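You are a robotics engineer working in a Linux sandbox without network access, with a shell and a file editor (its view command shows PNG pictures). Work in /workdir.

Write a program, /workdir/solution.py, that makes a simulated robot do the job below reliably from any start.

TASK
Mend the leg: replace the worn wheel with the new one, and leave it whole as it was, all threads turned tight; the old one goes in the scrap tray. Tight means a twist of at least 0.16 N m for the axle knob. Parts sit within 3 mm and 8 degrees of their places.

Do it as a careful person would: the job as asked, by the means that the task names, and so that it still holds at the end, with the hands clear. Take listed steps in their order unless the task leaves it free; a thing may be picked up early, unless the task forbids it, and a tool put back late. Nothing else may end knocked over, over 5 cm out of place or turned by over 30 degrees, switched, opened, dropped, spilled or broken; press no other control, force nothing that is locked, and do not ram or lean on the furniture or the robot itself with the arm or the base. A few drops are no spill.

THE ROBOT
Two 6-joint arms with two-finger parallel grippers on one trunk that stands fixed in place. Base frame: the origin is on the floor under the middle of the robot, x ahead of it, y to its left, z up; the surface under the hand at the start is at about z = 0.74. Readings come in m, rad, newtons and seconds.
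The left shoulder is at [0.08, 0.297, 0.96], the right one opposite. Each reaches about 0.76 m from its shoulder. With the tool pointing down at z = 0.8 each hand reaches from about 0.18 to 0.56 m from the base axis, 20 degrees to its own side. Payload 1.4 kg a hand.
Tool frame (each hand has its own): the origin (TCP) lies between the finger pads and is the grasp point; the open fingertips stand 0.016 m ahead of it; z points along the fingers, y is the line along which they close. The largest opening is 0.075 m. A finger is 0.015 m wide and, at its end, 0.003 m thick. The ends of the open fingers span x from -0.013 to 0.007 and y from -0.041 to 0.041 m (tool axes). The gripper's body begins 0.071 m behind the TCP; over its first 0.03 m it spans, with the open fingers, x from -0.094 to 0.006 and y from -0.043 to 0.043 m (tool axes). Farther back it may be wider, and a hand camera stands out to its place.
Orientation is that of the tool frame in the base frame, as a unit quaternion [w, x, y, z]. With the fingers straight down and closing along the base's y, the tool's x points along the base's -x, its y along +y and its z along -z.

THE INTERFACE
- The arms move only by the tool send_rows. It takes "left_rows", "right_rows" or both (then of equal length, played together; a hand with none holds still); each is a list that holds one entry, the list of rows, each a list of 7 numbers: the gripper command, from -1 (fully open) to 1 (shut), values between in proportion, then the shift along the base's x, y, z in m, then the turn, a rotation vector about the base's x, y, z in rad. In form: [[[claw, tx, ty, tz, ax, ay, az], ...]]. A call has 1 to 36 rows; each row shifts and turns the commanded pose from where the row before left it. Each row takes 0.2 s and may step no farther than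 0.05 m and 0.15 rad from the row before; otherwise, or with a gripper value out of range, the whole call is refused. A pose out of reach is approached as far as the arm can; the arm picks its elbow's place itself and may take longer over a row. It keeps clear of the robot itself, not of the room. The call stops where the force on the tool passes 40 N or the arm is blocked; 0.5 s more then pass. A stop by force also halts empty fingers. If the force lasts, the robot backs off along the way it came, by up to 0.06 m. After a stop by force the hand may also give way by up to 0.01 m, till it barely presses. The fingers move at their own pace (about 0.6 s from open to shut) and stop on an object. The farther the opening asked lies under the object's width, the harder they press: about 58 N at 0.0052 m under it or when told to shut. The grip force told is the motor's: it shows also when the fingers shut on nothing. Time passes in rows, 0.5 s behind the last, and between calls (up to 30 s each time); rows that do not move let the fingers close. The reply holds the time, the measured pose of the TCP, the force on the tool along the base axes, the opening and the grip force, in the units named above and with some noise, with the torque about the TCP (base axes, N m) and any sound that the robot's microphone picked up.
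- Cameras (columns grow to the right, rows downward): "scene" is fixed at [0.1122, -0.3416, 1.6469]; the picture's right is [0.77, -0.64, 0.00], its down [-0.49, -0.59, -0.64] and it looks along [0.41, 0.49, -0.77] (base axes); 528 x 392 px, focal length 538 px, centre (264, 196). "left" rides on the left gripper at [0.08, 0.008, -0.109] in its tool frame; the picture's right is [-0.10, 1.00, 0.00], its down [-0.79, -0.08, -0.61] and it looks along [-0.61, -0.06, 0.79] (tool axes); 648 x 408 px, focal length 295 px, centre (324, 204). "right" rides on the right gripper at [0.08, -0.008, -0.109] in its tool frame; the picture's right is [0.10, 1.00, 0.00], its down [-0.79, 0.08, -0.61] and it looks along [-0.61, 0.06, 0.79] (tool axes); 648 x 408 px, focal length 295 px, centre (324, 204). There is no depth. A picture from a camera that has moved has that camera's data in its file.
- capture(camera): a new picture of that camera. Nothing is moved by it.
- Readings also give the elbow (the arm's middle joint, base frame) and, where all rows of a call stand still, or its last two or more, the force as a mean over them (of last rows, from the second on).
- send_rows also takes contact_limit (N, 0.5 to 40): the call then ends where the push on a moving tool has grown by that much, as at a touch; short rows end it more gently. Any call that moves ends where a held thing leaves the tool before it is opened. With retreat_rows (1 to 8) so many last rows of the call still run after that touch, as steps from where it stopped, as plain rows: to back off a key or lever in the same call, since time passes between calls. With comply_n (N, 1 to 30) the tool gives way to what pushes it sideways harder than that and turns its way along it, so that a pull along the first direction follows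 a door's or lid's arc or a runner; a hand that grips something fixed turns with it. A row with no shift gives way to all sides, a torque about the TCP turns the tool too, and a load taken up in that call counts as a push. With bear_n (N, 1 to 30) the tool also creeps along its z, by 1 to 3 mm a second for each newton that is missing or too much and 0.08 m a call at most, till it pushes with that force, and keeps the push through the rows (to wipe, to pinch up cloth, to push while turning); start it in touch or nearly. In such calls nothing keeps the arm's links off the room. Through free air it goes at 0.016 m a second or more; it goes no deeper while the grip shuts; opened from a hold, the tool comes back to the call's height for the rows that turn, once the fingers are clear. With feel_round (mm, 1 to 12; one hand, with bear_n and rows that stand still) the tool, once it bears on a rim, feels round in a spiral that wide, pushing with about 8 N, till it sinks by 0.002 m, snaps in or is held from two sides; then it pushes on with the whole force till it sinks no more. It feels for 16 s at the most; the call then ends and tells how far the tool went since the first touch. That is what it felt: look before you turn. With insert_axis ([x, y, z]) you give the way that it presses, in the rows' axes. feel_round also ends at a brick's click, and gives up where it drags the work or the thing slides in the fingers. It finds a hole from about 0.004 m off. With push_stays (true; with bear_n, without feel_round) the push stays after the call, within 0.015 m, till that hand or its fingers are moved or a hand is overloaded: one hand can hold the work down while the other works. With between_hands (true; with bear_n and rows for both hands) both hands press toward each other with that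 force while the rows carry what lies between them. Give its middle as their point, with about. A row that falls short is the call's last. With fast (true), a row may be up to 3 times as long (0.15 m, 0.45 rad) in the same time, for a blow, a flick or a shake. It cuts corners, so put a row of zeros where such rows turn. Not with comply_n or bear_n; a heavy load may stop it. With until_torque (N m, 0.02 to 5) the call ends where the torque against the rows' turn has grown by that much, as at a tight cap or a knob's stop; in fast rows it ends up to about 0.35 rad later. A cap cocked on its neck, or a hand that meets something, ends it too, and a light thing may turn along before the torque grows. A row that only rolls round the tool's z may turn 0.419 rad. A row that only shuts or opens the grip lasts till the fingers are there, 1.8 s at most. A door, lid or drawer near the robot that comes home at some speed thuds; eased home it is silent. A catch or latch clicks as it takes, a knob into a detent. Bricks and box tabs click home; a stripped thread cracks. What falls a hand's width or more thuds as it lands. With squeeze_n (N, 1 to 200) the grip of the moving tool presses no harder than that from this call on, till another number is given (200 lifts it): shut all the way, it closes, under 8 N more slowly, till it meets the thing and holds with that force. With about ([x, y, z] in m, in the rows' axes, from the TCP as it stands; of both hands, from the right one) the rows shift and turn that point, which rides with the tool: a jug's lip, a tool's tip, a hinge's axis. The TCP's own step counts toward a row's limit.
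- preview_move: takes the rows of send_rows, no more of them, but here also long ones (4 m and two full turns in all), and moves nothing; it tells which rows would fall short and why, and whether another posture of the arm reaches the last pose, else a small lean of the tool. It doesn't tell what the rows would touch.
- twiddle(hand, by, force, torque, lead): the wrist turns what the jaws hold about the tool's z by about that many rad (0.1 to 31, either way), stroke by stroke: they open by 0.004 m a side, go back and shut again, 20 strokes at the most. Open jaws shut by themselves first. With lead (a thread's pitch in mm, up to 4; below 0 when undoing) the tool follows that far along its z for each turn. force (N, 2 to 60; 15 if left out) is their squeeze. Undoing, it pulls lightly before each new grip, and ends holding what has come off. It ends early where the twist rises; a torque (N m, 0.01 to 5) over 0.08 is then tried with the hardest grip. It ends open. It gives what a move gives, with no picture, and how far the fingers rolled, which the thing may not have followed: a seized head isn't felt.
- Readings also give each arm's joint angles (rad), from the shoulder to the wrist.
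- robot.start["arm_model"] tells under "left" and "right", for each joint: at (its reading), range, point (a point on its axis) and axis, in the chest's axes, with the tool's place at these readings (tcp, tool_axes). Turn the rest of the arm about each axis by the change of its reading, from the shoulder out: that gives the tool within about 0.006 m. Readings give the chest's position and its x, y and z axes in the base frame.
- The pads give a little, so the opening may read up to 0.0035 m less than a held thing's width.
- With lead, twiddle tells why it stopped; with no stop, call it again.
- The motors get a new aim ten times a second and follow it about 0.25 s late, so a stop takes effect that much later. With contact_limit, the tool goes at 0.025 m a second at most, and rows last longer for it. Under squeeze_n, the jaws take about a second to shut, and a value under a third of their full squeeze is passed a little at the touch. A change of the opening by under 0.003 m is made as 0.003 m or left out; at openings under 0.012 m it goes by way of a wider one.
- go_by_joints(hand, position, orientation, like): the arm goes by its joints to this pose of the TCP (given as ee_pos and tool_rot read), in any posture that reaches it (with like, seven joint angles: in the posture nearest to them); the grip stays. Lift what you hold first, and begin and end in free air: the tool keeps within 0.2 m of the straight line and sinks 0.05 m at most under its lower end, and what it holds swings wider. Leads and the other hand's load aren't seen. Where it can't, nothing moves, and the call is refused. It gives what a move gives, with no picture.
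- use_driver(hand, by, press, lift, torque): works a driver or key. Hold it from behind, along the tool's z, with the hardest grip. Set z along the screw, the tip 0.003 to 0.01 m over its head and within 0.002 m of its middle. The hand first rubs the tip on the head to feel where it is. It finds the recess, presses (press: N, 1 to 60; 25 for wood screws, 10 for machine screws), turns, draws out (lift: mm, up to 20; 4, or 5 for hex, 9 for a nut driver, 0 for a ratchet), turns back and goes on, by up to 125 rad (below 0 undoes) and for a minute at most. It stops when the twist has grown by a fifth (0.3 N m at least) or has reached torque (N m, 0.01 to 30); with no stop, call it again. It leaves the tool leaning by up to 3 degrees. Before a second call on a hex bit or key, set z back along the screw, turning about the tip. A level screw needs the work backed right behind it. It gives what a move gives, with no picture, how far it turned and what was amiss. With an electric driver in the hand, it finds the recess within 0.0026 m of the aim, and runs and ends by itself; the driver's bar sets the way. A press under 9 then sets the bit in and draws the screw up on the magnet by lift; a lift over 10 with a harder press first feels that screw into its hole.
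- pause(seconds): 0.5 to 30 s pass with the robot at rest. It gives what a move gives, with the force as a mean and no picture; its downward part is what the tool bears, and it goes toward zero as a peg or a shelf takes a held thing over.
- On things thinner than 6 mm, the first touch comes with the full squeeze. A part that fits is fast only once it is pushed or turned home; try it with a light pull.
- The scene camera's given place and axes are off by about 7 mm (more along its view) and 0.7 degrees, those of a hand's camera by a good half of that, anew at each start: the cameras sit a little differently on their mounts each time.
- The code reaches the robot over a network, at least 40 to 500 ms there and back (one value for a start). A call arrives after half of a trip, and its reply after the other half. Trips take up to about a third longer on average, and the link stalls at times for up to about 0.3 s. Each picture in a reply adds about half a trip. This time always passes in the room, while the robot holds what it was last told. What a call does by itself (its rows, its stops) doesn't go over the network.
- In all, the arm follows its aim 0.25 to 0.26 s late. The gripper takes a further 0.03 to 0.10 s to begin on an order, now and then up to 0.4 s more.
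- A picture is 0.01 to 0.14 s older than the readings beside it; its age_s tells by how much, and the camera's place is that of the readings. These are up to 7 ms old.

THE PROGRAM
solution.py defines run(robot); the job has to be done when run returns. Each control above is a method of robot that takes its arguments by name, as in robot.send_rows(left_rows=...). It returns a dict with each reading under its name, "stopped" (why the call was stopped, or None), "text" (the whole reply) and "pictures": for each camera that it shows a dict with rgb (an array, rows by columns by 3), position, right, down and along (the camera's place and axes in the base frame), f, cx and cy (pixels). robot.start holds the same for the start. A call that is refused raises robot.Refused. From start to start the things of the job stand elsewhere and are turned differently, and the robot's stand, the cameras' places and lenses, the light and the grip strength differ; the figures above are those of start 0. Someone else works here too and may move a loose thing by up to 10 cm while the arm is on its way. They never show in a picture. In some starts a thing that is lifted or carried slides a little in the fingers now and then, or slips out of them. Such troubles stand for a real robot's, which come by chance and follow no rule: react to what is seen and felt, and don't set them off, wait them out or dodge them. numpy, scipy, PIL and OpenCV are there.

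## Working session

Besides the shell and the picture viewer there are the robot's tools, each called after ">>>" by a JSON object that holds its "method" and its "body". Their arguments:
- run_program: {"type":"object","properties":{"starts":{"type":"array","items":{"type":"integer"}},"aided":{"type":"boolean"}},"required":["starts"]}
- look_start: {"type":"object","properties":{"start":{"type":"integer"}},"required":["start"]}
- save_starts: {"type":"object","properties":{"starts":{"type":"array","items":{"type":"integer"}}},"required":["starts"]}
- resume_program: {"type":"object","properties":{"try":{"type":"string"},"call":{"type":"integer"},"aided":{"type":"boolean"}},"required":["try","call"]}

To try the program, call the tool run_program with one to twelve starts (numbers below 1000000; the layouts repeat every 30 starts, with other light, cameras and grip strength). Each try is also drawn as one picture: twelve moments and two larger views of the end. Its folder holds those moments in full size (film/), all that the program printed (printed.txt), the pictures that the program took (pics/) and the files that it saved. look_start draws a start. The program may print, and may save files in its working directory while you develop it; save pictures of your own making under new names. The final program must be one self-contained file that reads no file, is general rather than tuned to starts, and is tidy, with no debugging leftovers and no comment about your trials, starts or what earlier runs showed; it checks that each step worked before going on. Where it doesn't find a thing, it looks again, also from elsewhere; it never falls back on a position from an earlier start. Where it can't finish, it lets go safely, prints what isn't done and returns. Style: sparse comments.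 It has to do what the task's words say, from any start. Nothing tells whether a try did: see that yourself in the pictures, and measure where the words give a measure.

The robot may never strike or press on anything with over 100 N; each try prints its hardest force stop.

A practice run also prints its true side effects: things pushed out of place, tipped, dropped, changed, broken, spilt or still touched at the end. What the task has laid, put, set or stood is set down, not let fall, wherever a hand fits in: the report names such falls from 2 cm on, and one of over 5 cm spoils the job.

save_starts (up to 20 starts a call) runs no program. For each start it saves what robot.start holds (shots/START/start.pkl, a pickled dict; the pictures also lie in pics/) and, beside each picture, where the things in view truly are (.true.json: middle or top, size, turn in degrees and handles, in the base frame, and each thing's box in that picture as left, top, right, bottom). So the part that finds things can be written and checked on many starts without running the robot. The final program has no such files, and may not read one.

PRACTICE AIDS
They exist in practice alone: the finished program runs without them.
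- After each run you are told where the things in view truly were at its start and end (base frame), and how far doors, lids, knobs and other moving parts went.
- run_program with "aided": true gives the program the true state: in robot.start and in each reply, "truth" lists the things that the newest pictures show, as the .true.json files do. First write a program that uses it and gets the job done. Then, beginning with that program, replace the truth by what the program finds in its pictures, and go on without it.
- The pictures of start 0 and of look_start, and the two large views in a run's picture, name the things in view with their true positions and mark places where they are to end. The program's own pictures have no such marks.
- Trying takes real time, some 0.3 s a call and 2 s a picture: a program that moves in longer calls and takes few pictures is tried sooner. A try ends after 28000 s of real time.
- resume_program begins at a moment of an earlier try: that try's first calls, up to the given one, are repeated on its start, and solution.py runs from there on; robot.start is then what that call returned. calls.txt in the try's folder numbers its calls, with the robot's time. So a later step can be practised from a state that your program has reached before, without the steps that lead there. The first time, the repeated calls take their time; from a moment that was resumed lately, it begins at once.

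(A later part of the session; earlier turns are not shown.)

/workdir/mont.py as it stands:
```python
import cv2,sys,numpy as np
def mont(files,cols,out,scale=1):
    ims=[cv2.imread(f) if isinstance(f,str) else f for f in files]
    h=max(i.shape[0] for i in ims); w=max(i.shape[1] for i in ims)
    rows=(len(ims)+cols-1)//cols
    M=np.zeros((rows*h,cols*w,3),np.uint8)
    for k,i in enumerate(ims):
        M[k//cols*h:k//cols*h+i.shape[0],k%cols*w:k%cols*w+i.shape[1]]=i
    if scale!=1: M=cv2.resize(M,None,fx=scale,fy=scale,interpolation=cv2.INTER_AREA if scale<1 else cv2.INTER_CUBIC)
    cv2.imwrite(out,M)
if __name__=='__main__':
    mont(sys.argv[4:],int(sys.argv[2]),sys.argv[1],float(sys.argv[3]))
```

>>> {"method": "run_program", "body": {"starts": [4], "aided": true}}

```text
start 4: the program ran to its end; ended at 336 s after 59 calls; force stops 0; side effects: none; picture: runs/004_start4/film.png
truly, at the start (base frame, m): clamped rollator leg middle [0.43, 0.009, 0.803], turned -111.0 degrees; new wheel middle [0.511, 0.272, 0.76], turned -104.0 degrees; hub cover middle [0.406, -0.054, 0.844], turned -111.0 degrees; axle knob middle [0.406, -0.054, 0.862], turned -111.0 degrees; worn wheel middle [0.406, -0.054, 0.817], turned -111.0 degrees; leg scrap top [0.479, -0.248, 0.744], turned -101.0 degrees; scrap tray middle [0.479, -0.248, 0.754], turned -101.0 degrees
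truly, at the end (base frame, m): clamped rollator leg middle [0.43, 0.009, 0.803], turned -111.0 degrees; new wheel middle [0.511, 0.272, 0.76], turned -104.0 degrees; hub cover middle [0.406, -0.054, 0.844], turned -149.0 degrees; axle knob middle [0.406, -0.054, 0.863], turned -49.0 degrees; worn wheel middle [0.406, -0.054, 0.817], turned -173.0 degrees; leg scrap top [0.479, -0.248, 0.744], turned -101.0 degrees; scrap tray middle [0.479, -0.248, 0.754], turned -101.0 degrees; rollator leg leaflet middle [0.775, -0.039, 0.873], turned -110.0 degrees
t_joint angles: [0.344, 0.229, 0.0, 1.902, 0.552, 0.911, -0.888]
left_elbow: [0.1349, 0.2729, 1.2169]
right_ee_pos: [0.4078, -0.0453, 0.8681]
right_tool_rot: [0.008, -0.558, 0.83, -0.002]
right_force: [-0.7, 0.3, -0.8]
right_mean force: [0.2, 0.06, -0.16]
right_moment: [0.0, -0.03, -0.02]
right_width: 0.0746
right_gripper_force: 0.1
right_joint angles: [0.682, 0.831, 0.0, 1.094, 1.201, 1.576, -0.501]
right_elbow: [0.2269, -0.164, 1.1381]
chest position: [0.0, 0.0001, 0.9601]
chest axes: [[1.0, 0.0, 0.0], [0.0, 1.0, 0.0], [0.0, 0.0, 1.0]]
fingers rolled: -2.409
strokes: 5
[{'name': 'axle knob', 'centre': [0.406, -0.054, 0.862], 'size': [0.033, 0.033, 0.019], 'yaw': 23.0, 'tilt': 0, 'foot_top_z': [0.853, 0.872]}]
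[None, {'stopped': None, 'time_s': 193.7, 'right_ee_pos': [0.4088, -0.0445, 0.8667], 'right_tool_rot': [0.011, -0.476, 0.879, 0.006], 'right_force': [-1.1, -0.5, -0.8], 'right_mean force': [0.18, 0.31, -0.12], 'right_moment': [0.03, -0.01, -0.01], 'right_width': 0.0749, 'right_gripper_force': 0.0, 'right_joint angles': [0.661, 0.843, 0.0, 1.077, 1.197, 1.562, -0.33], 'right_elbow': [0.231, -0.1669, 1.1362], 'fingers rolled': -1.082, 'strokes': 3}]
[{'name': 'axle knob', 'centre': [0.406, -0.054, 0.863], 'size': [0.033, 0.033, 0.019], 'yaw': 81.0, 'tilt': 0, 'foot_top_z': [0.853, 0.872]}]
[None, {'stopped': None, 'time_s': 266.9, 'right_ee_pos': [0.4086, -0.0474, 0.868], 'right_tool_rot': [0.021, -0.441, 0.897, 0.008], 'right_force': [0.0, 0.1, 0.2], 'right_mean force': [-0.68, -0.42, -0.14], 'right_moment': [0.03, -0.03, 0.0], 'right_width': 0.0749, 'right_gripper_force': 0.0, 'right_joint angles': [0.649, 0.813, 0.0, 1.124, 1.161, 1.562, -0.264], 'right_elbow': [0.228, -0.1721, 1.142], 'fingers rolled': -2.356, 'strokes': 4}]
[{'name': 'axle knob', 'centre': [0.406, -0.054, 0.863], 'size': [0.033, 0.033, 0.019], 'yaw': -147.0, 'tilt': 0, 'foot_top_z': [0.854, 0.873]}]
[None, {'stopped': None, 'time_s': 336.0, 'right_ee_pos': [0.4053, -0.0407, 0.8752], 'right_tool_rot': [-0.026, 0.925, -0.379, 0.009], 'right_force': [-1.1, -0.3, 0.5], 'right_mean force': [-0.62, -0.78, -0.15], 'right_moment': [0.0, 0.01, 0.0], 'right_width': 0.0749, 'right_gripper_force': 0.1, 'right_joint angles': [0.744, 0.606, 0.0, 1.454, 1.03, 1.566, -1.62], 'right_elbow': [0.185, -0.185, 1.177], 'fingers rolled': -1.798, 'strokes': 3}]
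[{'name': 'axle knob', 'centre': [0.406, -0.054, 0.863], 'size': [0.033, 0.033, 0.019], 'yaw': -49.0, 'tilt': 0, 'foot_top_z': [0.854, 0.873]}]
```

```bash
cd /workdir; head -52 runs/004_start4/printed.txt | cut -c1-400; cd runs/004_start4/pics; ls *.png | tr '\n' ' '; python3 ../../../mont.py ../../../v/a.png 3 1 $(ls *.png | tail -n +4 | head -6)
```

```text
right [ 0.406 -0.054  0.92 ] [ 1.   2.3 -0.2] [ 0.34 -0.23  0.11] None [-3.8, -2.5, -1.0] 0.0749
(0, 0, 0) [0.2 0.2 0.1] [-1.5, -0.4, -0.3]
(0, 0, 0) [0. 0. 0.] [-1.1, -1.1, 0.0]
(0, 0, 0) [0. 0. 0.] [-2.0, -0.2, 0.2]
(1, 0, 0) [ 1.2 -0.4  0.4] [1.0, 2.1, 0.7]
(1, 0, 0) [-0.1  0.  -0.1] [0.2, 0.5, 0.6]
(1, 0, 0) [ 0.7 -1.1  0.9] [-0.2, -1.0, -0.2]
(1, 0, 0) [1.4 0.2 0.4] [2.4, 2.7, 0.9]
(1, 0, 0) [ 0.7 -0.7 -0.4] [-4.9, -1.8, -1.6]
(-1, 0, 0) [-0.8  0.3 -1.1] [0.6, 0.8, 1.2]
(-1, 0, 0) [-1.5 -1.1 -1.5] [4.1, 2.4, 0.3]
(-1, 0, 0) [-1.3  0.8 -0.4] [4.1, 2.3, 1.4]
(-1, 0, 0) [-1.  -1.5  0.4] [2.6, 1.6, 1.0]
(-1, 0, 0) [-1.4  0.8  0.1] [3.9, 3.2, 1.0]
(-1, 0, 0) [-0.1  0.  -0.5] [0.9, 0.7, 1.2]
(-1, 0, 0) [-0.6 -0.4  0.2] [4.8, 1.8, 0.4]
(-1, 0, 0) [-1.3  0.  -0.3] [4.4, 2.4, 1.8]
(0, 0, 1) [-1.   0.  -0.5] [-1.0, -1.6, -0.6]
(0, 0, 1) [-0.5 -0.2  1.2] [0.3, 0.5, -0.6]
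(0, 0, 1) [0.8 0.1 0.6] [-1.1, 0.3, -0.7]
(0, 0, 1) [ 0.3 -0.3  2. ] [-1.0, -1.4, -0.5]
(0, 0, 1) [0.1 1.1 1.2] [-4.0, -2.6, -1.8]
(0, 0, -1) [ 0.7 -0.2  0.2] [0.2, -0.4, -0.2]
(0, 0, -1) [-0.1  0.   0. ] [-0.5, 0.9, 0.7]
(0, 0, -1) [ 0.3  0.3 -0.4] [0.6, 0.2, 0.1]
(0, 0, -1) [-0.2 -1.1 -2.5] [3.1, 1.7, 1.4]
(0, 0, -1) [-0.6  0.  -1.8] [2.7, 2.3, 2.2]
(0, 0, -1) [ 0.1 -0.1 -1.1] [0.7, 0.1, -0.7]
(0, 0, -1) [ 0.   0.6 -0.1] [1.0, 1.1, 0.8]
(0, 0, -1) [-0.4 -0.2 -2.6] [1.2, 0.4, 0.5]
(0, 1, 0) [-0.4  0.3 -0.3] [-4.2, -2.9, -1.7]
(0, 1, 0) [0.5 1.3 1.7] [-0.8, -0.3, 0.1]
(0, 1, 0) [0.2 1.2 2.9] [-4.0, -3.0, -0.7]
(0, 1, 0) [0.8 1.6 0.3] [-1.9, 0.0, 0.3]
(0, 1, 0) [-0.3  0.9 -0.3] [-1.3, -0.7, -0.7]
(0, -1, 0) [ 0.1 -0.1  0.1] [0.3, -0.5, 0.4]
(0, -1, 0) [-0.3 -2.5 -3. ] [-2.4, -1.6, -1.4]
(0, -1, 0) [-0.1  0.5  0.2] [0.9, 0.5, 0.2]
(0, -1, 0) [-0.2 -1.5 -0.5] [0.2, -0.2, 0.7]
(0, -1, 0) [-0.8 -0.5 -0.1] [-0.4, 0.0, 0.5]
left [0.406 0.096 0.922] [-0.8  0.2  0.1] [0.15 0.24 0.09] None [-0.8, -0.8, -0.3] 0.0749
right [ 0.406 -0.054  0.9  ] [ 0.2 -0.3  3. ] [ 0.11 -0.23 -0.11] None [-5.1, -2.8, -0.3] 0.0749
right [ 0.406 -0.054  0.872] [ 0.2  1.2 -0.4] [ 0.34 -0.34  0.11] None [3.2, 2.2, 0.4] 0.0749
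time_s: 118.1
left_ee_pos: [0.406, 0.0964, 0.9223]
left_tool_rot: [0.292, 0.592, 0.709, -0.246]
left_force: [0.1, 0.1, -0.1]
left_mean force: [-0.05, 0.05, 0.0]
left_moment: [0.02, -0.01, 0.01]
left_width: 0.0749
left_gripper_force: 0.1
left_joint angles: [0.344, 0.229, 0.0, 1.902, 0.552, 0.911, -0.888]
000_left.png 000_right.png 000_scene.png 048_left.png 050_right.png 053_right.png 054_left.png 057_right.png 058_left.png 061_right.png 062_left.png 065_right.png 066_left.png 069_right.png 070_left.png 
```

View /workdir/v/a.png

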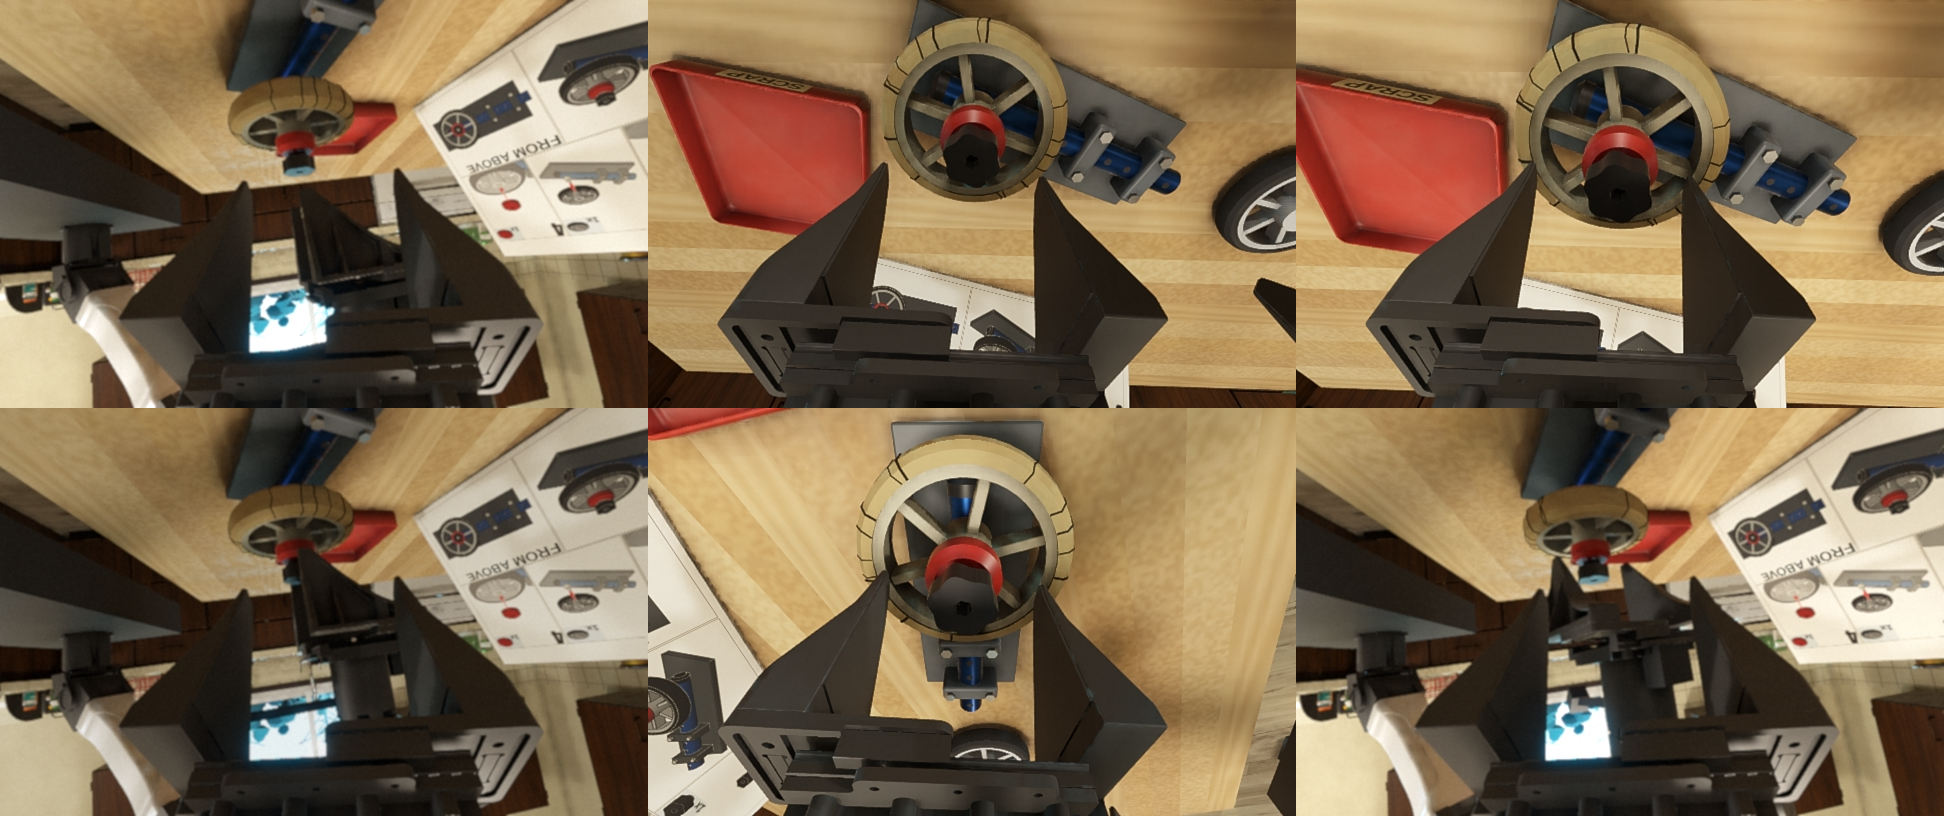

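```bash
cd /workdir; python3 -c "
import cv2,numpy as np
from mont import mont
def c(f,x,y,s=120,g=0.55):
    i=cv2.imread('runs/004_start4/pics/'+f)[max(y-s,0):max(y-s,0)+2*s,x-s:x+s]
    i=((i/255.)**g*255).astype(np.uint8)
    return cv2.resize(i[::-1,::-1],(600,600),interpolation=cv2.INTER_CUBIC)
mont([c('048_left.png',330,210,75),c('054_left.png',330,180,75),c('058_left.png',310,170,75)],3,'v/a.png')"
```

```text
(no output)
```

View /workdir/v/a.png

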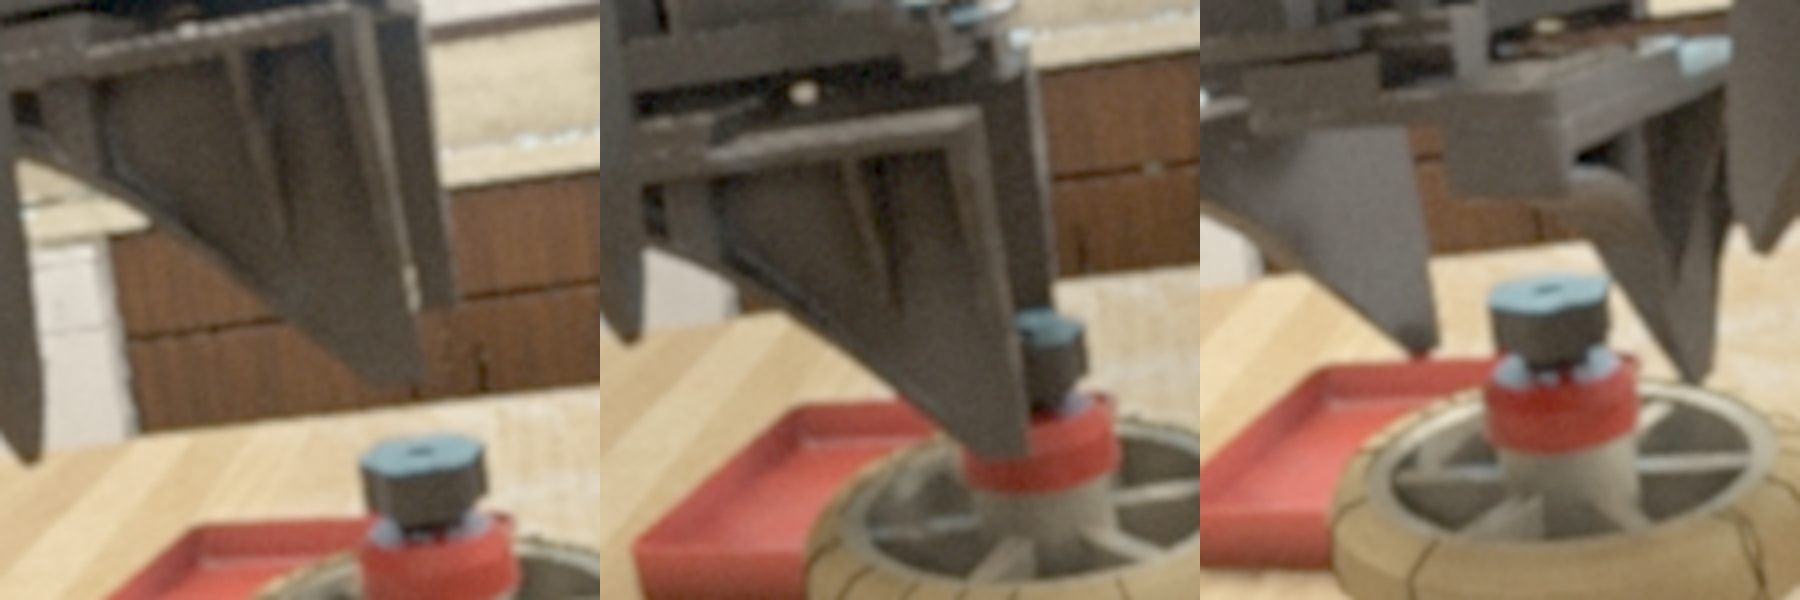

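```bash
cd /workdir
cat > xlib.py <<'E'
import numpy as np, pickle
from scipy.spatial.transform import Rotation as Rot
np.set_printoptions(suppress=True,linewidth=200)
def rot(q): return Rot.from_quat([q[1],q[2],q[3],q[0]]).as_matrix()
DOWN=np.diag([-1.,1,-1])
def Rz(a):return Rot.from_euler('z',a,degrees=True).as_matrix()
def Ry(a):return Rot.from_euler('y',a,degrees=True).as_matrix()
def ori(az,t): return Rz(az)@Ry(-t)@DOWN
def rv(R): return Rot.from_matrix(R).as_rotvec()
LOG=[]
class Arm:
    def __init__(s,robot,h):
        s.r=robot;s.h=h;s.g=-1;s.read(robot.start);s.sync();s.g=1-2*s.w/.075 if s.w>.05 else 1
        s.g=max(s.g,-1)
    def sync(s): s.cp=s.p.copy();s.cR=s.R.copy()
    def read(s,r):
        h=s.h;s.p=np.array(r[h+'_ee_pos']);s.R=rot(r[h+'_tool_rot']);s.f=np.array(r[h+'_force']);s.m=np.array(r[h+'_moment']);s.w=r[h+'_width'];s.last=r
    def seg(s,p=None,R=None,w=None,v=.03,om=.12,n=None):
        p=s.cp if p is None else np.array(p,float);R=s.cR if R is None else R
        if w is not None:s.g=float(np.clip(1-2*w/.075,-1,1))
        d=p-s.cp;a=rv(R@s.cR.T)
        n=n or int(max(np.linalg.norm(d)/v,np.linalg.norm(a)/om))+1
        s.cp=p.copy();s.cR=R
        return [[s.g,*map(float,d/n),*map(float,a/n)]]*n
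    def send(s,rows,tag='',**k):
        r=s.r.send_rows(**{s.h+'_rows':[rows]},**k);s.read(r)
        LOG.append(dict(kind='move',h=s.h,tag=tag,cp=s.cp.copy(),cR=s.cR.copy(),r={k:v for k,v in r.items() if k not in('text','pictures')}))
        if tag: print(tag,'t',r['time_s'],'p',s.p,'e',np.round(1e3*(s.p-s.cp),1),np.round(np.degrees(rv(s.R@s.cR.T)),1),r['stopped'] or '','f',s.f,s.m,'w',s.w,r[s.h+'_gripper_force'],[v for k,v in r.items() if 'sound' in k or 'heard' in k])
        if r['stopped']: s.sync()
        return r
    def go(s,p=None,R=None,w=None,tag='',v=.03,om=.12,n=None,**k): return s.send(s.seg(p,R,w,v,om,n),tag,**k)
    def cap(s,tag='',cam=None):
        r=s.r.capture(camera=cam or s.h);LOG.append(dict(kind='pic',h=cam or s.h,tag=tag,r=r));return r
def tr(r,name):
    for t in r.get('truth',[]):
        if t['name']==name:return t
def dump(): pickle.dump(LOG,open('log.pkl','wb'))
E
cat > x1.py <<'E'
def run(robot):
    try: main(robot)
    finally: dump()
def main(robot):
    L=Arm(robot,'left');A=Arm(robot,'right')
    k=np.array(tr(robot.start,'axle knob')['centre']); yaw=tr(robot.start,'axle knob')['yaw']
    az=np.degrees(np.arctan2(k[1]+.3,k[0]-.06));t=20
    L.go(k+[0,0.17,0.04],ori(-80,50))
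    a0=az-60; a0+=(yaw-a0+30)%60-30
    A.go(k+[0,0,.06],ori(a0,t),tag='above');A.cap()
    c=k+[0,0,.012]
    A.go(c,v=.015,w=.05,tag='down');A.cap();L.cap()
    for i in range(24):
        A.go(w=0,tag='grip',squeeze_n=25)
        r=A.go(A.cp+[0,0,.0004],ori(a0+120,t),tag='turn') if 0 else A.send(sum([A.seg(c,ori(a0+j*7.5,t),n=1) for j in range(1,17)],[]),'turn')
        if i%3==2:
            A.go(c+[0,0,.008],tag='pull',n=3)
            r=A.cap();L.cap();print(tr(r,'axle knob'),tr(r,'hub cover')['yaw'])
            if A.p[2]>c[2]+.006: break
            A.go(c,n=2)
        A.go(w=.05)
        c=c+[0,0,.0004]
        A.send(sum([A.seg(c,ori(a0+120-j*7.5,t),n=1) for j in range(1,17)],[]),'back')
    A.go(c+[0,0,.04],tag='up');A.cap();L.cap()
E
cat xlib.py x1.py > solution.py
```

```text
(no output)
```

>>> {"method": "run_program", "body": {"starts": [4], "aided": true}}

```text
start 4: the program crashed; ended at 22 s after 14 calls; force stops 0; side effects: none; picture: runs/005_start4/film.png
truly, at the start (base frame, m): clamped rollator leg middle [0.43, 0.009, 0.803], turned -111.0 degrees; new wheel middle [0.511, 0.272, 0.76], turned -104.0 degrees; hub cover middle [0.406, -0.054, 0.844], turned -111.0 degrees; axle knob middle [0.406, -0.054, 0.862], turned -111.0 degrees; worn wheel middle [0.406, -0.054, 0.817], turned -111.0 degrees; leg scrap top [0.479, -0.248, 0.744], turned -101.0 degrees; scrap tray middle [0.479, -0.248, 0.754], turned -101.0 degrees
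truly, at the end (base frame, m): clamped rollator leg middle [0.43, 0.009, 0.803], turned -111.0 degrees; new wheel middle [0.511, 0.272, 0.76], turned -104.0 degrees; hub cover middle [0.406, -0.054, 0.844], turned -111.0 degrees; axle knob middle [0.406, -0.054, 0.862], turned -9.0 degrees; worn wheel middle [0.406, -0.054, 0.817], turned -111.0 degrees; leg scrap top [0.479, -0.248, 0.744], turned -101.0 degrees; scrap tray middle [0.479, -0.248, 0.754], turned -101.0 degrees; rollator leg leaflet middle [0.775, -0.039, 0.873], turned -110.0 degrees
above t 5.6 p [ 0.4034 -0.0545  0.9219] e [-2.6 -0.5 -0.1] [0.2 0.2 0.1]  f [-1.9 -2.3 -0.6] [0.05 0.   0.04] w 0.0749 0.0 []
down t 7.1 p [ 0.4059 -0.0538  0.8767] e [-0.1  0.2  2.7] [ 0.4 -0.1  0.1]  f [2.9 2.4 0. ] [-0.02  0.01 -0.04] w 0.0499 0.1 []
grip t 9.2 p [ 0.4056 -0.0543  0.8749] e [-0.4 -0.3  0.9] [ 0.1 -0.2 -0.1]  f [-0.2  1.2  0.9] [0.   0.02 0.  ] w 0.0304 23.4 []
turn t 13.0 p [ 0.4131 -0.0414  0.8771] e [ 7.1 12.6  3.1] [ 2.3 -2.4  0.5]  f [-1.4  1.5 -0.2] [ 0.   -0.25 -0.04] w 0.0299 25.9 []
back t 17.8 p [ 0.4058 -0.0551  0.8744] e [-0.2 -1.1  0. ] [ 0.4 -0.3 -0.2]  f [2.  1.8 1.8] [-0.03  0.01  0.01] w 0.0499 0.0 []
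grip t 19.8 p [ 0.4091 -0.061   0.8742] e [ 3.1 -7.  -0.2] [-1.2 -0.8 -0.7]  f [-0.6 -2.6 -0.5] [0.   0.   0.01] w 0.0224 21.6 []
turn t 21.3 p [ 0.4166 -0.0667  0.8755] e [ 10.6 -12.7   1.1] [   0.3   -3.6 -106.5] stopped in row 3 (right hand): the held thing left the tool; the commanded pose is now the measured one f [ 0.4 -0.3 -0.9] [-0.05 -0.02  0.  ] w 0.0 25.3 []
Traceback (most recent call last):
  File "solution.py", line 39, in run
    try: main(robot)
         ~~~~^^^^^^^
  File "solution.py", line 60, in main
    A.send(sum([A.seg(c,ori(a0+120-j*7.5,t),n=1) for j in range(1,17)],[]),'back')
    ~~~~~~^^^^^^^^^^^^^^^^^^^^^^^^^^^^^^^^^^^^^^^^^^^^^^^^^^^^^^^^^^^^^^^^^^^^^^^^
  File "solution.py", line 26, in send
    r=s.r.send_rows(**{s.h+'_rows':[rows]},**k);s.read(r)
Refused: row 1 steps farther than a row can; nothing moved
```

```bash
cd /workdir; d=$(ls -d runs/*|tail -1); grep -v '^back\|^grip' $d/printed.txt | cut -c1-170 | head -60;  grep '^back\|^grip' $d/printed.txt | cut -c1-170 | head -7
```

```text
above t 5.6 p [ 0.4034 -0.0545  0.9219] e [-2.6 -0.5 -0.1] [0.2 0.2 0.1]  f [-1.9 -2.3 -0.6] [0.05 0.   0.04] w 0.0749 0.0 []
down t 7.1 p [ 0.4059 -0.0538  0.8767] e [-0.1  0.2  2.7] [ 0.4 -0.1  0.1]  f [2.9 2.4 0. ] [-0.02  0.01 -0.04] w 0.0499 0.1 []
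turn t 13.0 p [ 0.4131 -0.0414  0.8771] e [ 7.1 12.6  3.1] [ 2.3 -2.4  0.5]  f [-1.4  1.5 -0.2] [ 0.   -0.25 -0.04] w 0.0299 25.9 []
turn t 21.3 p [ 0.4166 -0.0667  0.8755] e [ 10.6 -12.7   1.1] [   0.3   -3.6 -106.5] stopped in row 3 (right hand): the held thing left the tool; the commanded pose is no
Traceback (most recent call last):
  File "solution.py", line 39, in run
    try: main(robot)
         ~~~~^^^^^^^
  File "solution.py", line 60, in main
    A.send(sum([A.seg(c,ori(a0+120-j*7.5,t),n=1) for j in range(1,17)],[]),'back')
    ~~~~~~^^^^^^^^^^^^^^^^^^^^^^^^^^^^^^^^^^^^^^^^^^^^^^^^^^^^^^^^^^^^^^^^^^^^^^^^
  File "solution.py", line 26, in send
    r=s.r.send_rows(**{s.h+'_rows':[rows]},**k);s.read(r)
Refused: row 1 steps farther than a row can; nothing moved
grip t 9.2 p [ 0.4056 -0.0543  0.8749] e [-0.4 -0.3  0.9] [ 0.1 -0.2 -0.1]  f [-0.2  1.2  0.9] [0.   0.02 0.  ] w 0.0304 23.4 []
back t 17.8 p [ 0.4058 -0.0551  0.8744] e [-0.2 -1.1  0. ] [ 0.4 -0.3 -0.2]  f [2.  1.8 1.8] [-0.03  0.01  0.01] w 0.0499 0.0 []
grip t 19.8 p [ 0.4091 -0.061   0.8742] e [ 3.1 -7.  -0.2] [-1.2 -0.8 -0.7]  f [-0.6 -2.6 -0.5] [0.   0.   0.01] w 0.0224 21.6 []
```

```bash
cd /workdir; cat > crop.py <<'E'
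import cv2,numpy as np,sys,glob
from mont import mont
def c(f,x,y,s=120,g=0.6,size=600,flip=False):
    i=cv2.imread(f) if isinstance(f,str) else f
    x0=min(max(x-s,0),i.shape[1]-2*s);y0=min(max(y-s,0),i.shape[0]-2*s)
    i=i[y0:y0+2*s,x0:x0+2*s]
    i=((i/255.)**g*255).astype(np.uint8)
    if flip:i=i[::-1,::-1]
    return cv2.resize(i,(size,size),interpolation=cv2.INTER_CUBIC)
def last(n=1): return sorted(glob.glob('runs/*'))[-n]
def pics(d): return sorted(glob.glob(d+'/pics/*.png'))[3:]
E
python3 -c "
from crop import *
p=pics(last());print(p)
mont([c(p[0],324,140),c(p[1],324,180),c(p[2],324,140,flip=True)],3,'v/a.png')"
```

```text
['runs/005_start4/pics/004_right.png', 'runs/005_start4/pics/006_right.png', 'runs/005_start4/pics/007_left.png']
```

View /workdir/v/a.png

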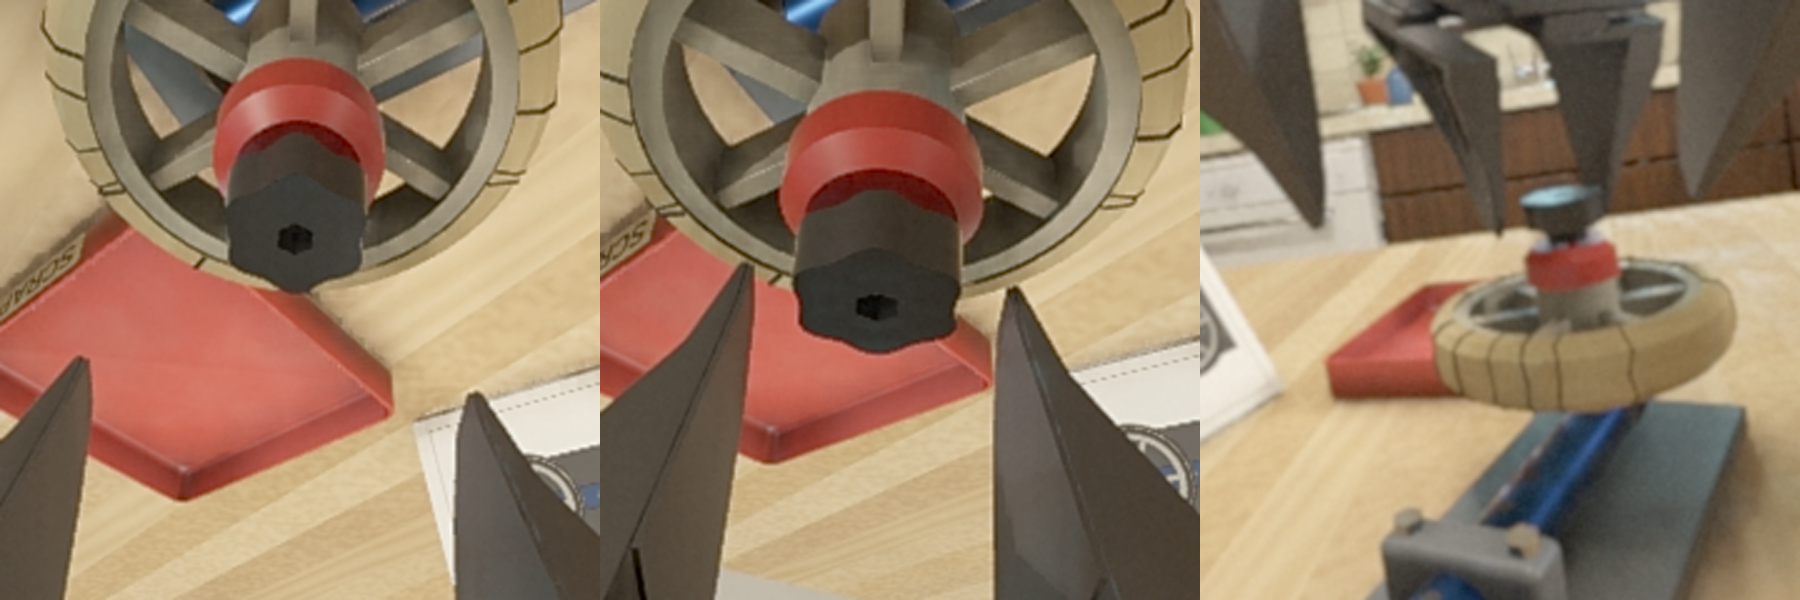

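```bash
cd /workdir
cat > x1.py <<'E'
def run(robot):
    try: main(robot)
    finally: dump()
def main(robot):
    L=Arm(robot,'left');A=Arm(robot,'right')
    k=np.array(tr(robot.start,'axle knob')['centre']); yaw=tr(robot.start,'axle knob')['yaw']
    t=20;off=np.array([.002,0,.012])
    L.go(k+[0,0.17,0.04],ori(-80,50))
    a0=9
    def P(c,a): return dict(p=c-ori(a,t)@off,R=ori(a,t))
    c=k+[0,0.004,.001]
    A.go(**P(c+[0,0,.05],a0),tag='above');A.cap()
    A.go(**P(c,a0),v=.015,w=.05,tag='down');A.cap();L.cap()
    for i in range(80):
        A.go(w=0,tag='grip',squeeze_n=25)
        r=A.send(sum([A.seg(**P(c,a0+j*7.5),n=1) for j in range(1,10)],[]),'turn')
        if r['stopped']:break
        if i%4==3:
            z=A.p[2]
            A.go(A.cp+[0,0,.012],tag='pull',n=3)
            r=A.cap();print(i,tr(r,'axle knob'),tr(r,'hub cover')['yaw'])
            if A.p[2]>z+.007: break
            A.go(A.cp-[0,0,.012],n=2)
        A.go(w=.05)
        c=c+[0,0,.0002]
        A.send(sum([A.seg(**P(c,a0+67.5-j*7.5),n=1) for j in range(1,10)],[]),'back')
    L.cap()
    A.go(A.cp+[0,0,.02],tag='up');A.cap();L.cap()
    A.go(A.cp+[0,0,.02],tag='up');A.cap();L.cap()
E
cat xlib.py x1.py > solution.py
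```

```text
(no output)
```

>>> {"method": "run_program", "body": {"starts": [4], "aided": true}}

```text
start 4: the program ran to its end; ended at 300 s after 181 calls; force stops 0; side effects: none; picture: runs/006_start4/film.png
truly, at the start (base frame, m): clamped rollator leg middle [0.43, 0.009, 0.803], turned -111.0 degrees; new wheel middle [0.511, 0.272, 0.76], turned -104.0 degrees; hub cover middle [0.406, -0.054, 0.844], turned -111.0 degrees; axle knob middle [0.406, -0.054, 0.862], turned -111.0 degrees; worn wheel middle [0.406, -0.054, 0.817], turned -111.0 degrees; leg scrap top [0.479, -0.248, 0.744], turned -101.0 degrees; scrap tray middle [0.479, -0.248, 0.754], turned -101.0 degrees
truly, at the end (base frame, m): clamped rollator leg middle [0.43, 0.009, 0.803], turned -111.0 degrees; new wheel middle [0.511, 0.272, 0.76], turned -104.0 degrees; hub cover middle [0.406, -0.054, 0.844], turned -111.0 degrees; axle knob middle [0.379, -0.075, 0.831], turned 1.0 degrees; worn wheel middle [0.406, -0.054, 0.817], turned -111.0 degrees; leg scrap top [0.479, -0.248, 0.744], turned -101.0 degrees; scrap tray middle [0.479, -0.248, 0.754], turned -101.0 degrees; rollator leg leaflet middle [0.775, -0.039, 0.873], turned -110.0 degrees
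 p [ 0.404  -0.0525  0.8896] e [-1.5 -0.3 -3.6] [-0.   0.2 -0.2]  f [ 0.6 -0.3 -0.4] [-0.03 -0.02  0.02] w 0.032 24.5 []
31 {'name': 'axle knob', 'centre': [0.4, -0.058, 0.877], 'size': [0.033, 0.033, 0.019], 'yaw': -108.0, 'tilt': 2, 'foot_top_z': [0.867, 0.887]} -111.0
back t 264.0 p [ 0.4044 -0.0516  0.8817] e [ 0.6 -1.3  0.3] [ 0.2 -0.2 -0.2]  f [0.5 1.  0. ] [-0.03 -0.01  0.01] w 0.0502 0.0 []
grip t 266.6 p [ 0.4036 -0.0497  0.8809] e [-0.2  0.6 -0.5] [ 0.4 -0.1 -0.1]  f [-0.4 -0.4  0.3] [-0.01  0.03 -0.01] w 0.007 44.6 []
turn t 269.0 p [ 0.4078 -0.0514  0.8808] e [ 2.3  0.8 -0.6] [ 0.3 -1.  -0.5]  f [-1.7  0.4 -1.8] [-0.03 -0.07 -0.09] w 0.0073 44.6 []
back t 272.9 p [ 0.4048 -0.0516  0.8818] e [ 1.  -1.3  0.2] [ 0.3 -0.1  0. ]  f [ 2.1  1.1 -1. ] [-0.01  0.02  0.04] w 0.0504 0.1 []
grip t 276.0 p [ 0.4039 -0.0502  0.8809] e [ 0.1  0.1 -0.7] [ 0.3  0.2 -0.1]  f [0.5 0.7 0.3] [-0.04 -0.02 -0.04] w 0.0073 26.8 []
turn t 278.4 p [ 0.4079 -0.052   0.881 ] e [ 2.4  0.2 -0.6] [ 0.2 -0.8 -0.3]  f [-1.6 -0.2 -0.1] [-0.04 -0.03 -0.03] w 0.0073 27.4 []
back t 282.3 p [ 0.4045 -0.0508  0.8828] e [ 0.7 -0.5  1. ] [ 0.4  0.  -0.1]  f [-1.3 -0.7 -0.4] [-0.01 -0.03 -0.02] w 0.0497 0.0 []
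grip t 284.9 p [ 0.4045 -0.049   0.8824] e [0.7 1.3 0.6] [ 0.4 -0.2 -0.2]  f [-0.2 -0.6 -0.6] [ 0.01  0.03 -0.03] w 0.007 45.3 []
turn t 287.4 p [ 0.4084 -0.0507  0.8824] e [2.9 1.5 0.6] [ 0.2 -0.9 -0.3]  f [-2.9 -1.3 -0.8] [-0.04 -0.07 -0.08] w 0.0073 26.8 []
back t 291.3 p [ 0.4032 -0.0517  0.883 ] e [-0.6 -1.4  1. ] [ 0.3 -0.1 -0.1]  f [-1.7  0.  -0.7] [ 0.04 -0.01  0.01] w 0.0499 0.0 []
grip t 294.4 p [ 0.403  -0.0497  0.8825] e [-0.8  0.6  0.5] [ 0.4  0.1 -0.2]  f [-0.9 -0.7  0.2] [ 0.02 -0.01  0.  ] w 0.0073 25.2 []
turn t 296.8 p [ 0.4078 -0.0509  0.8825] e [2.3 1.3 0.5] [ 0.1 -0.9 -0.3]  f [-1.4 -0.2 -0.1] [-0.02 -0.06 -0.03] w 0.0073 26.0 []
pull t 297.9 p [ 0.4055 -0.0539  0.8936] e [ 0.  -1.7 -0.4] [-0.1  0.1 -0.1] stopped in row 3 (right hand): the held thing left the tool; the commanded pose is now the measured one f [-2.  -0.4 -1.1] [ 0.   -0.04 -0.02] w 0.0 40.0 []
35 {'name': 'axle knob', 'centre': [0.379, -0.075, 0.831], 'size': [0.033, 0.033, 0.019], 'yaw': 1.0, 'tilt': 124, 'foot_top_z': [0.808, 0.855]} -111.0
up t 299.0 p [ 0.4036 -0.0538  0.9108] e [-1.9  0.1 -2.8] [-0.4  0.5 -0. ]  f [-0.5  0.4 -0.6] [ 0.03 -0.02  0.  ] w 0.0 40.0 []
up t 300.1 p [ 0.4033 -0.0533  0.9299] e [-2.2  0.6 -3.7] [-0.2  0.3  0.1]  f [2.4 1.6 0.5] [ 0.05 -0.03  0.03] w 0.0 40.8 []
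```

```bash
cd /workdir; d=$(ls -d runs/*|tail -1); grep -v '^back\|^grip\|^turn' $d/printed.txt | cut -c1-170 | head -60;  grep '^back\|^grip\|^turn' $d/printed.txt | cut -c1-170 | head -9
```

```text
above t 5.4 p [ 0.4011 -0.0502  0.927 ] e [-2.7  0.1  2. ] [ 0.1 -0.1 -0. ]  f [-0.3 -0.5  0.1] [0.   0.03 0.03] w 0.0749 0.0 []
down t 6.9 p [ 0.4028 -0.0492  0.878 ] e [-1.   1.1  3. ] [ 0.2 -0.2  0. ]  f [-1.4 -1.6 -0.1] [-0.02  0.02 -0.02] w 0.0499 0.1 []
pull t 34.8 p [ 0.4087 -0.0491  0.8783] e [ 3.2  3.1 -9.3] [ 0.3 -1.2  0.2]  f [-1.1  0.7 -9. ] [-0.08 -0.24 -0.04] w 0.032 24.0 []
3 {'name': 'axle knob', 'centre': [0.406, -0.054, 0.863], 'size': [0.033, 0.033, 0.019], 'yaw': 161.0, 'tilt': 0, 'foot_top_z': [0.853, 0.872]} -111.0
pull t 67.6 p [ 0.4088 -0.0489  0.8783] e [  3.3   3.3 -10.1] [ 0.1 -1.1  0.4]  f [ 1.2  2.4 -6.2] [-0.11 -0.31 -0.06] w 0.032 23.5 []
7 {'name': 'axle knob', 'centre': [0.406, -0.054, 0.864], 'size': [0.033, 0.033, 0.019], 'yaw': 72.0, 'tilt': 0, 'foot_top_z': [0.854, 0.873]} -111.0
pull t 99.4 p [ 0.4086 -0.049   0.8792] e [  3.1   3.2 -10. ] [ 0.1 -1.1  0.4]  f [-3.1  0.6 -7.4] [-0.01 -0.18 -0.01] w 0.032 24.2 []
11 {'name': 'axle knob', 'centre': [0.406, -0.054, 0.865], 'size': [0.033, 0.033, 0.019], 'yaw': -17.0, 'tilt': 0, 'foot_top_z': [0.855, 0.874]} -111.0
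pull t 131.4 p [ 0.4084 -0.0486  0.8794] e [  2.9   3.6 -10.6] [ 0.1 -1.1  0.2]  f [-1.4  0.3 -5.6] [ 0.09 -0.18 -0.03] w 0.032 24.4 []
15 {'name': 'axle knob', 'centre': [0.406, -0.054, 0.866], 'size': [0.033, 0.033, 0.019], 'yaw': -107.0, 'tilt': 0, 'foot_top_z': [0.856, 0.875]} -111.0
pull t 163.4 p [ 0.4091 -0.0483  0.8804] e [  3.6   3.9 -10.4] [ 0.2 -1.2  0.4]  f [-2.3  0.2 -6.6] [-0.01 -0.37 -0.03] w 0.032 24.6 []
19 {'name': 'axle knob', 'centre': [0.406, -0.054, 0.867], 'size': [0.033, 0.033, 0.019], 'yaw': 163.0, 'tilt': 0, 'foot_top_z': [0.857, 0.876]} -111.0
pull t 195.4 p [ 0.4085 -0.0495  0.8817] e [ 3.   2.7 -9.9] [ 0.4 -1.2  0.7]  f [ 1.3  3.1 -6.8] [-0.04 -0.15 -0.04] w 0.032 24.4 []
23 {'name': 'axle knob', 'centre': [0.406, -0.054, 0.868], 'size': [0.033, 0.033, 0.019], 'yaw': 73.0, 'tilt': 0, 'foot_top_z': [0.858, 0.877]} -111.0
pull t 227.4 p [ 0.4089 -0.0482  0.8828] e [ 3.4  4.  -9.6] [ 0.8 -1.5  0.1]  f [-1.1  0.6 -6.3] [-0.02 -0.15 -0.02] w 0.032 24.6 []
27 {'name': 'axle knob', 'centre': [0.406, -0.054, 0.868], 'size': [0.033, 0.033, 0.019], 'yaw': -17.0, 'tilt': 0, 'foot_top_z': [0.859, 0.878]} -111.0
pull t 259.4 p [ 0.404  -0.0525  0.8896] e [-1.5 -0.3 -3.6] [-0.   0.2 -0.2]  f [ 0.6 -0.3 -0.4] [-0.03 -0.02  0.02] w 0.032 24.5 []
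31 {'name': 'axle knob', 'centre': [0.4, -0.058, 0.877], 'size': [0.033, 0.033, 0.019], 'yaw': -108.0, 'tilt': 2, 'foot_top_z': [0.867, 0.887]} -111.0
pull t 297.9 p [ 0.4055 -0.0539  0.8936] e [ 0.  -1.7 -0.4] [-0.1  0.1 -0.1] stopped in row 3 (right hand): the held thing left the tool; the commanded pose is now the me
35 {'name': 'axle knob', 'centre': [0.379, -0.075, 0.831], 'size': [0.033, 0.033, 0.019], 'yaw': 1.0, 'tilt': 124, 'foot_top_z': [0.808, 0.855]} -111.0
up t 299.0 p [ 0.4036 -0.0538  0.9108] e [-1.9  0.1 -2.8] [-0.4  0.5 -0. ]  f [-0.5  0.4 -0.6] [ 0.03 -0.02  0.  ] w 0.0 40.0 []
up t 300.1 p [ 0.4033 -0.0533  0.9299] e [-2.2  0.6 -3.7] [-0.2  0.3  0.1]  f [2.4 1.6 0.5] [ 0.05 -0.03  0.03] w 0.0 40.8 []
grip t 9.0 p [ 0.4025 -0.0501  0.8762] e [-1.3  0.2  1.2] [ 0.3 -0.2 -0.1]  f [-1.5  0.  -0.1] [ 0.05 -0.03 -0.02] w 0.0302 23.7 []
turn t 11.4 p [ 0.4089 -0.0497  0.8765] e [3.4 2.5 1.5] [ 0.1 -1.2  0.2]  f [-3.2 -1.6  0.1] [-0.02 -0.29 -0.07] w 0.0302 23.6 []
back t 14.8 p [ 0.4045 -0.0516  0.8764] e [ 0.7 -1.3  1.2] [ 0.3 -0.1  0. ]  f [ 0.4 -0.4  0.3] [0.05 0.02 0.06] w 0.0502 0.0 []
grip t 16.4 p [ 0.4042 -0.0491  0.8761] e [0.4 1.2 0.9] [ 0.4 -0.3  0. ]  f [0.1 0.3 0.7] [ 0.07  0.08 -0.02] w 0.032 24.4 []
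turn t 18.9 p [ 0.4094 -0.0477  0.8763] e [3.9 4.5 1.1] [ 0.2 -1.3  0.2]  f [-4.8 -1.4  0.5] [-0.07 -0.4  -0.09] w 0.032 23.9 []
back t 22.3 p [ 0.4037 -0.0506  0.8755] e [-0.1 -0.3  0.1] [ 0.3 -0.3  0.1]  f [ 1.6  0.2 -1.4] [-0.01 -0.02  0.  ] w 0.0502 0.0 []
grip t 23.9 p [ 0.4037 -0.0489  0.8755] e [-0.1  1.4  0.1] [ 0.3 -0.3 -0.2]  f [-0.3 -0.1  0.7] [-0.01  0.03  0.  ] w 0.0302 23.8 []
turn t 26.3 p [ 0.4091 -0.0483  0.8757] e [3.6 3.9 0.3] [ 0.5 -1.8  0.3]  f [-1.1  1.5 -0.8] [-0.12 -0.09 -0.04] w 0.0302 24.1 []
back t 29.6 p [ 0.4026 -0.0505  0.8772] e [-1.2 -0.2  1.6] [ 0.2 -0.2 -0. ]  f [2.2 1.  0.8] [0.01 0.03 0.  ] w 0.0502 0.1 []
```

```bash
cd /workdir
python3 -c "
from crop import *
p=pics(last());print(len(p))
mont([c(p[-7],324,150,90),c(p[-4],324,120,70),c(p[-3],324,140,70,flip=True)],3,'v/a.png')"
```

```text
17
```

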